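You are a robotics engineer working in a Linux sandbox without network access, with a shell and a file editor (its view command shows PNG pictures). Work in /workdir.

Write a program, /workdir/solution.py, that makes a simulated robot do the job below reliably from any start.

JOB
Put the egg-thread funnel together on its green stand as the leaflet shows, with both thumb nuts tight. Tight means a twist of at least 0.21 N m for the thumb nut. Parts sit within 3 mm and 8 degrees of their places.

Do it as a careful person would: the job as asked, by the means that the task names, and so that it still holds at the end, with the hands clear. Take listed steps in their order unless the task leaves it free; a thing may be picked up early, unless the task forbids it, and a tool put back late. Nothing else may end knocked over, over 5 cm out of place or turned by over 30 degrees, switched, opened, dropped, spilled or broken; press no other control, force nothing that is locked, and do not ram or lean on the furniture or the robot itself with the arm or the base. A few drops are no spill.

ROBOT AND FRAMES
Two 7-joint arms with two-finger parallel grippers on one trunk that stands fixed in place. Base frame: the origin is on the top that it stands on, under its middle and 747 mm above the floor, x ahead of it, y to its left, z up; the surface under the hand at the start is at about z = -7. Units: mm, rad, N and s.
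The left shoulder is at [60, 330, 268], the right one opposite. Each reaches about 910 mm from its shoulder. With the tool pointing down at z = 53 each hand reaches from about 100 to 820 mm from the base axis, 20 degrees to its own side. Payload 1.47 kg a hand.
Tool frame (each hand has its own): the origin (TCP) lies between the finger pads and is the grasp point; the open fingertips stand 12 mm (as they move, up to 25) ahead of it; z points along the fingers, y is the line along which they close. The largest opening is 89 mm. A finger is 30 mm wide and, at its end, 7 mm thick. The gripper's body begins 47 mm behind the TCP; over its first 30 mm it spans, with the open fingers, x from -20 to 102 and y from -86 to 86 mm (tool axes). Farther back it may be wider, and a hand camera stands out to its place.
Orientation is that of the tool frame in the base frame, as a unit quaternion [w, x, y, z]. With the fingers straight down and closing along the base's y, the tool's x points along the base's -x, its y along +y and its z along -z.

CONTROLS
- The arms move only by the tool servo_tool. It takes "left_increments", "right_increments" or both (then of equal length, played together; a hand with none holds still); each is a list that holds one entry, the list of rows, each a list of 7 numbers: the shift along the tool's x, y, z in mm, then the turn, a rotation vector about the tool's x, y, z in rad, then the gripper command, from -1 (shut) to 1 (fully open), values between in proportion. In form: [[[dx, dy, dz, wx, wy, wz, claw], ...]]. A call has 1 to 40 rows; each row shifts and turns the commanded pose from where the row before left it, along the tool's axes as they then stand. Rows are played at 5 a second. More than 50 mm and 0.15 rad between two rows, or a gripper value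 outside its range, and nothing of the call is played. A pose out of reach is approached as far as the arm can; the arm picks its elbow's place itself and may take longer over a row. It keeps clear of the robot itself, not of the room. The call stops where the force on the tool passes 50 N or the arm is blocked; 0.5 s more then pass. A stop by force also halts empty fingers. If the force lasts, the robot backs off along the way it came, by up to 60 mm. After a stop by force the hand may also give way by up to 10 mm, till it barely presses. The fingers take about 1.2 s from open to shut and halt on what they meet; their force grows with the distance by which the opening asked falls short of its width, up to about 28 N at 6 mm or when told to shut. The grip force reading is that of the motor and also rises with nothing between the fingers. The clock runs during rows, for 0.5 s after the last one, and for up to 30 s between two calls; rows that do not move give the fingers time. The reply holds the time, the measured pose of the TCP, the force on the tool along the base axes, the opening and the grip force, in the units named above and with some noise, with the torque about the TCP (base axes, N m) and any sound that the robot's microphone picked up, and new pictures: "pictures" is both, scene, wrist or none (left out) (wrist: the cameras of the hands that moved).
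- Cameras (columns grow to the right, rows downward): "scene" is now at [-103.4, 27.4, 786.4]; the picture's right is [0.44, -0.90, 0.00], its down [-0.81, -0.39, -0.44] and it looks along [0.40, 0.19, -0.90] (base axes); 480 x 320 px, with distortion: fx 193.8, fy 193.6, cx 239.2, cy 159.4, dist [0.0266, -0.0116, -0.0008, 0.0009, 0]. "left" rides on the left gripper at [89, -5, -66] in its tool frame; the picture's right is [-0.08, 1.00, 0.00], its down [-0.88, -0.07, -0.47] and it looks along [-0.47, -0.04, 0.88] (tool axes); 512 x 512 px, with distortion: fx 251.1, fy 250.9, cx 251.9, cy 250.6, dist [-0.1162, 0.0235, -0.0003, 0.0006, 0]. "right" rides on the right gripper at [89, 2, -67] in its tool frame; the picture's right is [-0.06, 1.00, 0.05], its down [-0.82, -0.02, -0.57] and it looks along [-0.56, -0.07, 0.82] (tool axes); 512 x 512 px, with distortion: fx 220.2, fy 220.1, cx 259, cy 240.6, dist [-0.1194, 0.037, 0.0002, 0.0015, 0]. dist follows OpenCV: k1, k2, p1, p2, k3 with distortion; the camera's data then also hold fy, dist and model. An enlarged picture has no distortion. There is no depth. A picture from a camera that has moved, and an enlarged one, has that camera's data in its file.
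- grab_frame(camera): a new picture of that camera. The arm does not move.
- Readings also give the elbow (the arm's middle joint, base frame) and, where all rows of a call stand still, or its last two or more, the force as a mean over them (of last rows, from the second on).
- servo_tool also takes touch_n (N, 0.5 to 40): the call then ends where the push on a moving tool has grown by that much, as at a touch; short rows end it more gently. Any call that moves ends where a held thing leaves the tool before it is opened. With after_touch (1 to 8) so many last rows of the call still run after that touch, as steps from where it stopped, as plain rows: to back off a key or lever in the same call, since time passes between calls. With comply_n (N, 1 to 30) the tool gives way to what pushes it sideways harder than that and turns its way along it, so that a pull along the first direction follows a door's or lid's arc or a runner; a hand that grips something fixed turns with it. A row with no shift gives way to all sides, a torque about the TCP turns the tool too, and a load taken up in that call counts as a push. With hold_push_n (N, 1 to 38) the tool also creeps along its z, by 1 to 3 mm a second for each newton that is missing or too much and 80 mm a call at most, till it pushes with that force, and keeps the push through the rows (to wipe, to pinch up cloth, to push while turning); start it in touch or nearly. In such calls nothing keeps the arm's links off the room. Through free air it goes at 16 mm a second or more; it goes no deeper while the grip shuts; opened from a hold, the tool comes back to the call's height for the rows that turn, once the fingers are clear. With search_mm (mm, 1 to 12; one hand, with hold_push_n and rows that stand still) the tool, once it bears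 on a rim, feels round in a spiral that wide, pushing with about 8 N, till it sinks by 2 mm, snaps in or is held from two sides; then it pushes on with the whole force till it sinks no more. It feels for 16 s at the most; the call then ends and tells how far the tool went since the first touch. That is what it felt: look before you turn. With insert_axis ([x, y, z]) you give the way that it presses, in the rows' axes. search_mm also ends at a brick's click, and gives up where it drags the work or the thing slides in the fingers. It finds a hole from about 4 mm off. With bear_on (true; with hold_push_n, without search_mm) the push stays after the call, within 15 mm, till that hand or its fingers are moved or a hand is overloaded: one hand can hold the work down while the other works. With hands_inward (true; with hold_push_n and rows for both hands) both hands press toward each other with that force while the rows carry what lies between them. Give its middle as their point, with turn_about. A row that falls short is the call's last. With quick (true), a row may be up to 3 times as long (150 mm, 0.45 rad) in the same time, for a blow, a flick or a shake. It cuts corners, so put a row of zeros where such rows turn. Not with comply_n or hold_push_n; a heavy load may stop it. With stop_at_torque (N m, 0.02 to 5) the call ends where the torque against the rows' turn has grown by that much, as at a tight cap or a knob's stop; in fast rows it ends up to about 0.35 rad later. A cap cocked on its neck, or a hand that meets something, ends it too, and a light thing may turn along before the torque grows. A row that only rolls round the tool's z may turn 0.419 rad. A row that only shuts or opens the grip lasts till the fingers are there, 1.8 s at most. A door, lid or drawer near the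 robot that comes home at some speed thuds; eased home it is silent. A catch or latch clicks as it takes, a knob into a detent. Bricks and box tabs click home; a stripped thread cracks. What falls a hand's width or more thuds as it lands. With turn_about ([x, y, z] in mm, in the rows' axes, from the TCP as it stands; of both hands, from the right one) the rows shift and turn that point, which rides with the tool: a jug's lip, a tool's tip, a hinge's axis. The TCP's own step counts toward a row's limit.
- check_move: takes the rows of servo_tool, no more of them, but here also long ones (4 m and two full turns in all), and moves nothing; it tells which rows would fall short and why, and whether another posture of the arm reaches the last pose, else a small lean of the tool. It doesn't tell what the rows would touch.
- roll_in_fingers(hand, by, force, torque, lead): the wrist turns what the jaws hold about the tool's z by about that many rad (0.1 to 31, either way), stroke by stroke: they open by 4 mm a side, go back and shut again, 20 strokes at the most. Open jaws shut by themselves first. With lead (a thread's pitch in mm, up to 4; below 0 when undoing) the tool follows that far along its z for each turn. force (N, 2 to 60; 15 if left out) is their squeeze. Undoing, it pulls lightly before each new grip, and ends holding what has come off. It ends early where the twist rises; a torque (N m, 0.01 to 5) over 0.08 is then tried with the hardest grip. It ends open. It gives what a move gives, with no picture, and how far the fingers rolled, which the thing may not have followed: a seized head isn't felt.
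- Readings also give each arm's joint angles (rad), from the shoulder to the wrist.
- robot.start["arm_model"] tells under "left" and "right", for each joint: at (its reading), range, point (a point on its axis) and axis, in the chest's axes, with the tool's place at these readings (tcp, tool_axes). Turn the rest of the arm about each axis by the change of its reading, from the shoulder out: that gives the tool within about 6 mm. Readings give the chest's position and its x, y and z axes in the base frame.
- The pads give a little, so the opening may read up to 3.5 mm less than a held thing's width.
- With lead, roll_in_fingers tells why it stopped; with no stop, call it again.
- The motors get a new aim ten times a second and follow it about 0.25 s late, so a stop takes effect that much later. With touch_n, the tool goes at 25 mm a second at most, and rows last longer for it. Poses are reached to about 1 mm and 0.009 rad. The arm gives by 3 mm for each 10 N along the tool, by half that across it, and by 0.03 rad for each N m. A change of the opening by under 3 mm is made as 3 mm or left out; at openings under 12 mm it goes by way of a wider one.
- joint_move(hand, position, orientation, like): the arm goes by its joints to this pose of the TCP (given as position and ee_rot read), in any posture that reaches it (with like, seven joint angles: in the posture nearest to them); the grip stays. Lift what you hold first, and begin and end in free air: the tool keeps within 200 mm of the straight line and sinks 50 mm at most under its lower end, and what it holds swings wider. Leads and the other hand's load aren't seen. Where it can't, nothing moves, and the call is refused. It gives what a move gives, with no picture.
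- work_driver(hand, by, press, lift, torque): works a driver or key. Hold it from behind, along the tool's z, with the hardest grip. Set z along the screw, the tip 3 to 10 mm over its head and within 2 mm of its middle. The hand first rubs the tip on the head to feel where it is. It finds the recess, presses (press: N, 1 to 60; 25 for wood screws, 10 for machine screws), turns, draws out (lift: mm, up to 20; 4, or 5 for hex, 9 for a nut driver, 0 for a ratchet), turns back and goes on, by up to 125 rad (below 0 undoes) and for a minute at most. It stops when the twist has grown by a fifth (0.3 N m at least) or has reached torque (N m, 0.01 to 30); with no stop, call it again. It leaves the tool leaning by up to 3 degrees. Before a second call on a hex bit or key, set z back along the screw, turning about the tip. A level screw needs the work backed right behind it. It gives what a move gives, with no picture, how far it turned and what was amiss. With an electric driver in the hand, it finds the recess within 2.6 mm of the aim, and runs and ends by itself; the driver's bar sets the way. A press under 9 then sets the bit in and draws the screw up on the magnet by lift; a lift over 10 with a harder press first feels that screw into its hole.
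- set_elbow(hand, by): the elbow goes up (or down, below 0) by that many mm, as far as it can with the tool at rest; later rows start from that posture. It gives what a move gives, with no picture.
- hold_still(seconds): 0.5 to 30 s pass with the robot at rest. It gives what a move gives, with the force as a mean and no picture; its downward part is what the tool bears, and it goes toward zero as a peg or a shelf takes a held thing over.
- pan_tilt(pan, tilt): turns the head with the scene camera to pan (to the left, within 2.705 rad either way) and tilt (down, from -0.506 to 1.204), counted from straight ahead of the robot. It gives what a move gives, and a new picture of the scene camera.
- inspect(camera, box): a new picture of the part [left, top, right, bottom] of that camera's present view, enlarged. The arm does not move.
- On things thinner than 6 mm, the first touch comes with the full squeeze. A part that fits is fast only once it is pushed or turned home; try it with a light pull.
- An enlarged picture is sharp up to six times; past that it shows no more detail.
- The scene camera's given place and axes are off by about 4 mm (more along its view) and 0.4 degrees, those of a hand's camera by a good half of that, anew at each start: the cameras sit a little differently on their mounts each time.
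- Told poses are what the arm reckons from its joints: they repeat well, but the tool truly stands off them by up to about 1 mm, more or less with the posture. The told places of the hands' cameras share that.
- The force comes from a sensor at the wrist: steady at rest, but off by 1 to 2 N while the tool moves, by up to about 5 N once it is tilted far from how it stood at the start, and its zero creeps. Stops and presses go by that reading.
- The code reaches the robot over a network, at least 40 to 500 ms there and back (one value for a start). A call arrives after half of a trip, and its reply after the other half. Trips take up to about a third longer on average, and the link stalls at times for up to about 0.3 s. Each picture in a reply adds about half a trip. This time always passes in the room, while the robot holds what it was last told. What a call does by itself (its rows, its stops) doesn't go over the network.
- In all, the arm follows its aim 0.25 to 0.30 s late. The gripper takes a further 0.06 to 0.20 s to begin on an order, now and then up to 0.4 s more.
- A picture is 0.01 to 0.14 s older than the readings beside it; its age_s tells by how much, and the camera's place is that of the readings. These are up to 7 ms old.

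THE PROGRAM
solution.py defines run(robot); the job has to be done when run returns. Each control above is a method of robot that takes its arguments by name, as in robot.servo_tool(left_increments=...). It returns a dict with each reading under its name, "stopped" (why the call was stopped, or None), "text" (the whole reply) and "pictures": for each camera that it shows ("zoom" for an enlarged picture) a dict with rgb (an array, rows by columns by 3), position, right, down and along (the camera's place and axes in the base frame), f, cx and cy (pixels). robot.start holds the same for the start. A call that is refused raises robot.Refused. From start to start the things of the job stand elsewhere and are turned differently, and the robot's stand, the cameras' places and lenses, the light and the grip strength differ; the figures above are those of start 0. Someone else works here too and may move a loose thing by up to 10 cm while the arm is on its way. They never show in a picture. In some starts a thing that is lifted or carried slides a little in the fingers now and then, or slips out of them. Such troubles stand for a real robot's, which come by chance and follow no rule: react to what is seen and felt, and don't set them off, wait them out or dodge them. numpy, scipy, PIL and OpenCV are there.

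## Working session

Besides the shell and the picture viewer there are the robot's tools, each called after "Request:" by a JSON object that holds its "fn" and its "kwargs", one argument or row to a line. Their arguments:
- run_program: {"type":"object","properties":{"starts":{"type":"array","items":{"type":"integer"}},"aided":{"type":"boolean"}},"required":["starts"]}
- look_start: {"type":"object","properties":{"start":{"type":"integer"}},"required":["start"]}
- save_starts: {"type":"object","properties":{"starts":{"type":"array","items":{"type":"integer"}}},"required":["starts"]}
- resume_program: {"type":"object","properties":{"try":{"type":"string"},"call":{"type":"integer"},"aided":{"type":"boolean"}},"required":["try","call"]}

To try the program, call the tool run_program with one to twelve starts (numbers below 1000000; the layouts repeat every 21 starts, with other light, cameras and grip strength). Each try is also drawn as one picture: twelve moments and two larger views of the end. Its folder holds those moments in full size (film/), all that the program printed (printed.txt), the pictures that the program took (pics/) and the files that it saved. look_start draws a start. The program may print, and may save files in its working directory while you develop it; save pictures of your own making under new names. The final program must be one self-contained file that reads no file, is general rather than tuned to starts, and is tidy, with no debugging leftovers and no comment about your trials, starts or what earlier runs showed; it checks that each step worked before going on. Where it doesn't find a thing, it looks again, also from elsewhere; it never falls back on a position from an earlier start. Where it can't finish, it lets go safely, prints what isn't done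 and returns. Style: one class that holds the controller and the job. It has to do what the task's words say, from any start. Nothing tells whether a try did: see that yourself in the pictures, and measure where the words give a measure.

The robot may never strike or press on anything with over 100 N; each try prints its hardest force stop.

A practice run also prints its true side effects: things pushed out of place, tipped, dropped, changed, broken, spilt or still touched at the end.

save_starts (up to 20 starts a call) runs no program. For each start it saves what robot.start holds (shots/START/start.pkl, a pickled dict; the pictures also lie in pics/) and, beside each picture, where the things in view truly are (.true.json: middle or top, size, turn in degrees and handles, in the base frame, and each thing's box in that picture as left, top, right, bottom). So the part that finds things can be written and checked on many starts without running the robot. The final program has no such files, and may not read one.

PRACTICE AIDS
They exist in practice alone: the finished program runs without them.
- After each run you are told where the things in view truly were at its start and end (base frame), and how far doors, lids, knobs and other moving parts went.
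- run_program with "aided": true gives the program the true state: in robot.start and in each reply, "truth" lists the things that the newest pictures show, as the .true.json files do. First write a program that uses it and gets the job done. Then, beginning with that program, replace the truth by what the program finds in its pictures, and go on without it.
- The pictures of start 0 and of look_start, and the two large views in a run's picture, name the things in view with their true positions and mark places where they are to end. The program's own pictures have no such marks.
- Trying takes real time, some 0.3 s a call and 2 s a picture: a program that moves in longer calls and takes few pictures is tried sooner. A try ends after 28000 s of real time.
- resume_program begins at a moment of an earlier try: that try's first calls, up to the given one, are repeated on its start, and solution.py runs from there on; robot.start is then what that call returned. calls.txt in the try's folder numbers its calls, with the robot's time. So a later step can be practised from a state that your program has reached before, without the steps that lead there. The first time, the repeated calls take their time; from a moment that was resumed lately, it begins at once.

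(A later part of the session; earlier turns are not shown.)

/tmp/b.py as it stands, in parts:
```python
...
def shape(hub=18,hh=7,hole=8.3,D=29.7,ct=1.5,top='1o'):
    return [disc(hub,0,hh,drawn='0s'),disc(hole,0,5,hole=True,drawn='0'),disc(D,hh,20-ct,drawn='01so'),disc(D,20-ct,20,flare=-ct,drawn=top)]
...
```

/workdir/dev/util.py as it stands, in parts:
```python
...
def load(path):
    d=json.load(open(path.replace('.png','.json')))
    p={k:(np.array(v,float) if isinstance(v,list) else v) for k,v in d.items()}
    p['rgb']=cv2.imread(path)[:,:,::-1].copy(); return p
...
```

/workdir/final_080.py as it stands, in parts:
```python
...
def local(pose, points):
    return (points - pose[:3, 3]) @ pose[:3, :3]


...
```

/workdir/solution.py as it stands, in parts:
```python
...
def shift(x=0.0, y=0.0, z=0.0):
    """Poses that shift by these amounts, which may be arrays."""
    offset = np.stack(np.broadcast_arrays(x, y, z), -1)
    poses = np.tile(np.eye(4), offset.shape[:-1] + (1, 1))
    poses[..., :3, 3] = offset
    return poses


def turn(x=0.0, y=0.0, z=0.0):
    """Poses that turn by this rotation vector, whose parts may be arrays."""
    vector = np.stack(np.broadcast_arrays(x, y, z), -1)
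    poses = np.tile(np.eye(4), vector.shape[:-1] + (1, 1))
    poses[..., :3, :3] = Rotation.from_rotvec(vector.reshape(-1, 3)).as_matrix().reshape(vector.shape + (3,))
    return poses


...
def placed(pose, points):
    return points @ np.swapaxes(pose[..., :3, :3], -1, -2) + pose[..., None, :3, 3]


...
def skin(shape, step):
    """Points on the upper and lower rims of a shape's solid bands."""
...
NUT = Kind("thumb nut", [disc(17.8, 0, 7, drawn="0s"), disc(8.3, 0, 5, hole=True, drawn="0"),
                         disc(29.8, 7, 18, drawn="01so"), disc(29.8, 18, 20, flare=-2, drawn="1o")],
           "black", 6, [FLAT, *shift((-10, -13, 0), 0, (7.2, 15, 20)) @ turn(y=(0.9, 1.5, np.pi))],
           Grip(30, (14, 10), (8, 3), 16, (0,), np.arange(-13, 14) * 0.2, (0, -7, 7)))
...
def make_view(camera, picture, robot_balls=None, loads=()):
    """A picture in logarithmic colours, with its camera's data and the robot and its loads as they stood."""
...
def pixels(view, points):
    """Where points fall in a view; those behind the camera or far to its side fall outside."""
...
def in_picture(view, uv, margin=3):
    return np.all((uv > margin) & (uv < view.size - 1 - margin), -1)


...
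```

```bash
cd /workdir && export OMP_NUM_THREADS=1 OPENBLAS_NUM_THREADS=1 && python dev/spoutcheck.py 080 399:254,217,52,-85 400:266,102,55,-98 401:304,198,56,-96 402:281,198,54,-103 403:298,200,57,-96 404:263,229,50,-86 405:272,-14,54,-98 406:256,231,54,-86 407:292,104,51,-100 408:298,203,54,-94 409:204,-164,49,-80 410:225,289,53,-84; cat dev/x_tight2.py | head -40
```

```text
def peek(h,tag):
    r=job.call('grab_frame',camera=h); job.view(h,r['pictures'][h]); T=job.tool(h)
    t=min([t for t in r['truth'] if t['name']=='thumb nut'],key=lambda t:norm(T[:3,3]-t['centre']))
    say('PEEK',tag,r.get(h+'_wrist_torque'),'w',job.opening(h),job.readings[h+'_finger_force'],'tool %.1f'%np.degrees(np.arctan2(T[1,0],T[0,0])),t['centre'],t['yaw'])
sl2=job.slide
def tight(h):
    peek(h,'start')
    torques=[0.0]
    while len(torques)<24 and min(torques[-2:])<FIRM:
        job.slide(h,job.arms[h].aim@turn(z=0.04)); torques.append(job.readings[h+'_wrist_torque'][2]); peek(h,torques[-1])
    count.append(1)
    return len(count)>=3
count=[]
job.tighten=tight
say('RESULT',job.persist(job.do_step,STEPS[0],rounds=3))
```

View /tmp/a.png

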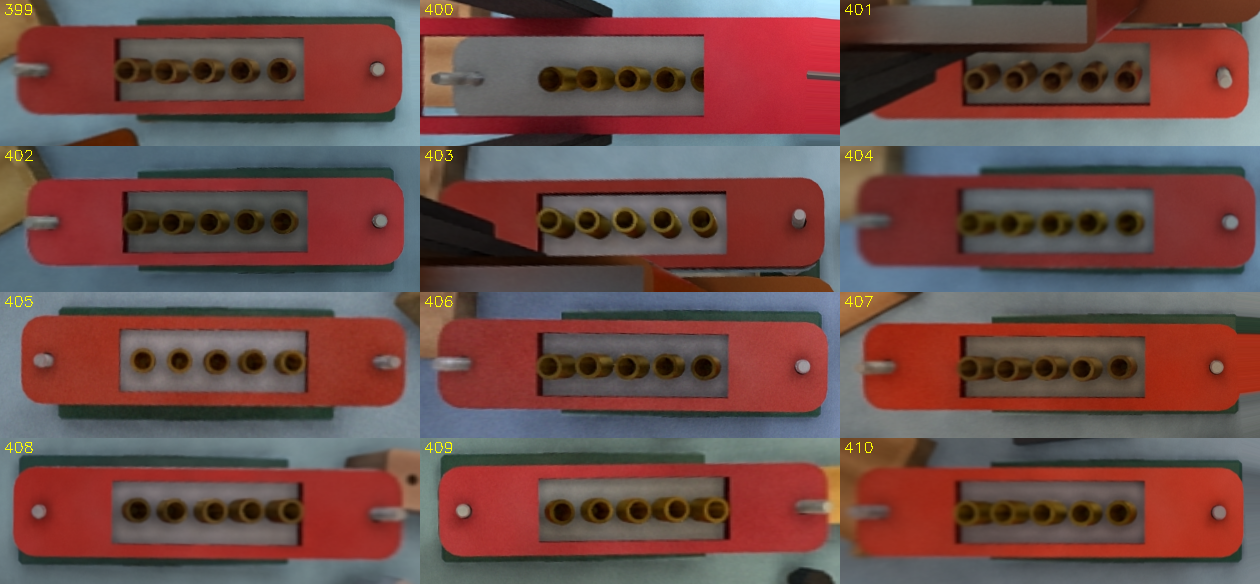

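```bash
cd /workdir && export OMP_NUM_THREADS=1 OPENBLAS_NUM_THREADS=1 && python - <<'E'
import sys,glob,json,numpy as np,cv2
from final_080 import *
P=shift(254,217,52-59)@turn(z=np.radians(-85))@shift(-106,0,110); print(P[:3,3])
tiles=[]
for f in sorted(glob.glob('runs/080_start399/pics/*.json'))[::-1]:
    j=json.load(open(f)); im=cv2.imread(f[:-4]+'png'); j['rgb']=im; v=make_view('left',j)
    uv=pixels(v,placed(P,skin(NUT.shape[-1:],5)))
    if in_picture(v,uv).all() and len(tiles)<6:
        for p in uv: cv2.circle(im,tuple(np.int32(p.round())),1,(0,255,0),-1)
        tiles.append(cv2.putText(cv2.resize(im,(400,400)),f.split('/')[-1],(3,14),0,.5,(0,255,255),1))
cv2.imwrite('/tmp/a.png',np.vstack([np.hstack(tiles[:3]),np.hstack(tiles[3:])]))
E
cmp solution.py runs/080_start399/solution.py && echo same; grep -n -i -E "open\(|pickle|truth|debug|trial" solution.py
```

```text
[244.76149127 322.596638   103.        ]
same
667:def in_the_open(points, eye, scene):
707:    keep[keep] = in_the_open(points[keep], eye, [(shape, thing.pose)] + view.loads + scene)
1061:            shown[shown] = in_the_open(spots[shown], eye[:3, 3], self.screens())
```

View /tmp/a.png

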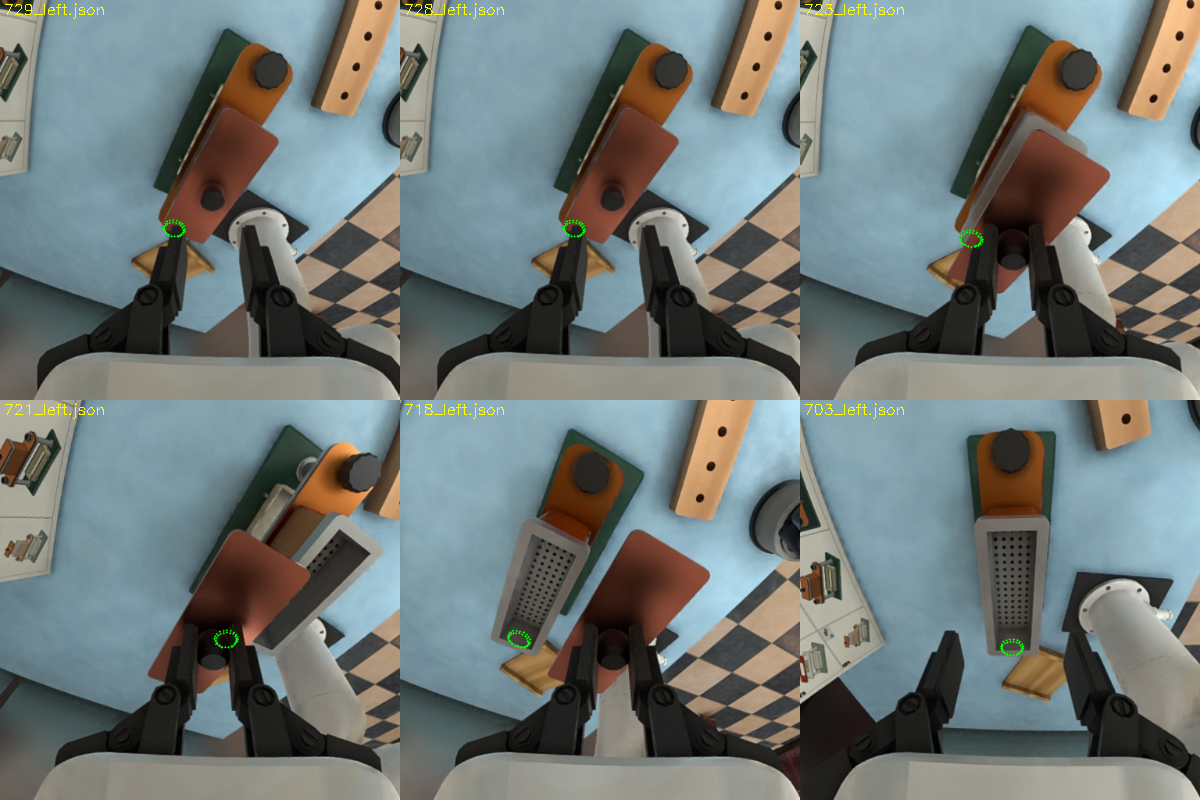

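```bash
cd /workdir && export OMP_NUM_THREADS=1 OPENBLAS_NUM_THREADS=1 && python - <<'E'
import sys,glob,json,numpy as np,cv2
from final_080 import *
S=shift(254,217,52-59)@turn(z=np.radians(-85)); P=S@shift(-106,0,110)
tiles=[]
for f in sorted(glob.glob('runs/080_start399/pics/*.json'))[::-1]:
    j=json.load(open(f)); im=cv2.imread(f[:-4]+'png'); j['rgb']=im; v=make_view('left',j)
    uv=pixels(v,placed(P,skin(NUT.shape[-1:],5)))
    if in_picture(v,uv).all() and len(tiles)<2 and local(S,v.eye[:3,3])[0]<0:
        for p in uv: cv2.circle(im,tuple(np.int32(p.round())),1,(0,255,0),-1)
        tiles.append(cv2.putText(cv2.resize(im,(400,400)),f.split('/')[-1],(3,14),0,.5,(0,255,255),1))
tiles.append(cv2.resize(cv2.imread(sorted(glob.glob('runs/080_start399/film/*.png'))[-1]),(600,400)))
cv2.imwrite('/tmp/a.png',np.hstack(tiles))
E
grep -c "left the tool" runs/080_*/printed.txt | tr '\n' ' '; grep -h "slid" runs/080_*/printed.txt | wc -l; grep -h twist runs/080_*/printed.txt | sort | sed -n '1p;$p'
```

```text
runs/080_start399/printed.txt:0 runs/080_start400/printed.txt:2 runs/080_start401/printed.txt:0 runs/080_start402/printed.txt:2 runs/080_start403/printed.txt:1 runs/080_start404/printed.txt:0 runs/080_start405/printed.txt:0 runs/080_start406/printed.txt:2 runs/080_start407/printed.txt:0 runs/080_start408/printed.txt:1 runs/080_start409/printed.txt:0 runs/080_start410/printed.txt:0 10
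The thumb nut took a twist of 0.28 N m.
The thumb nut took a twist of 0.48 N m.
```

View /tmp/a.png

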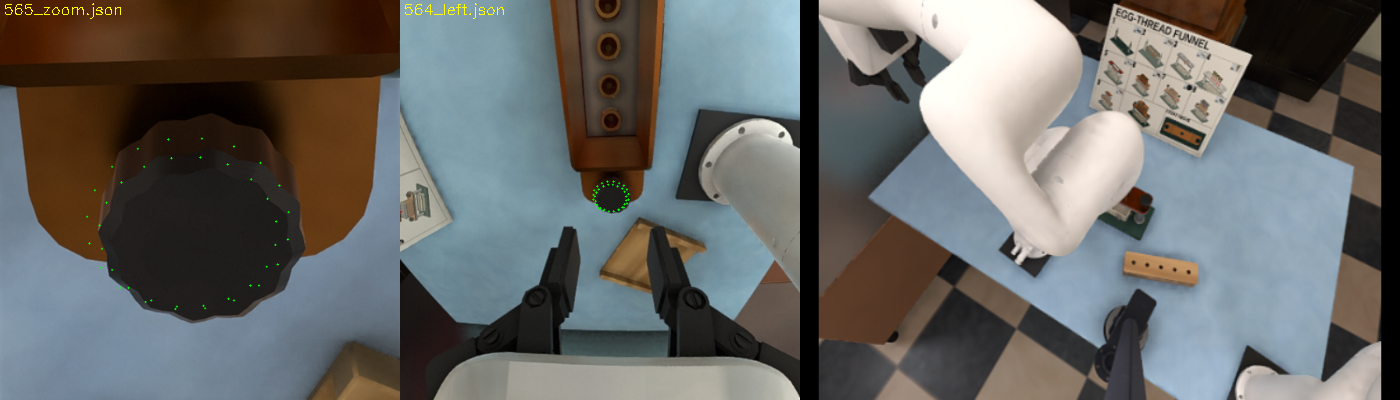

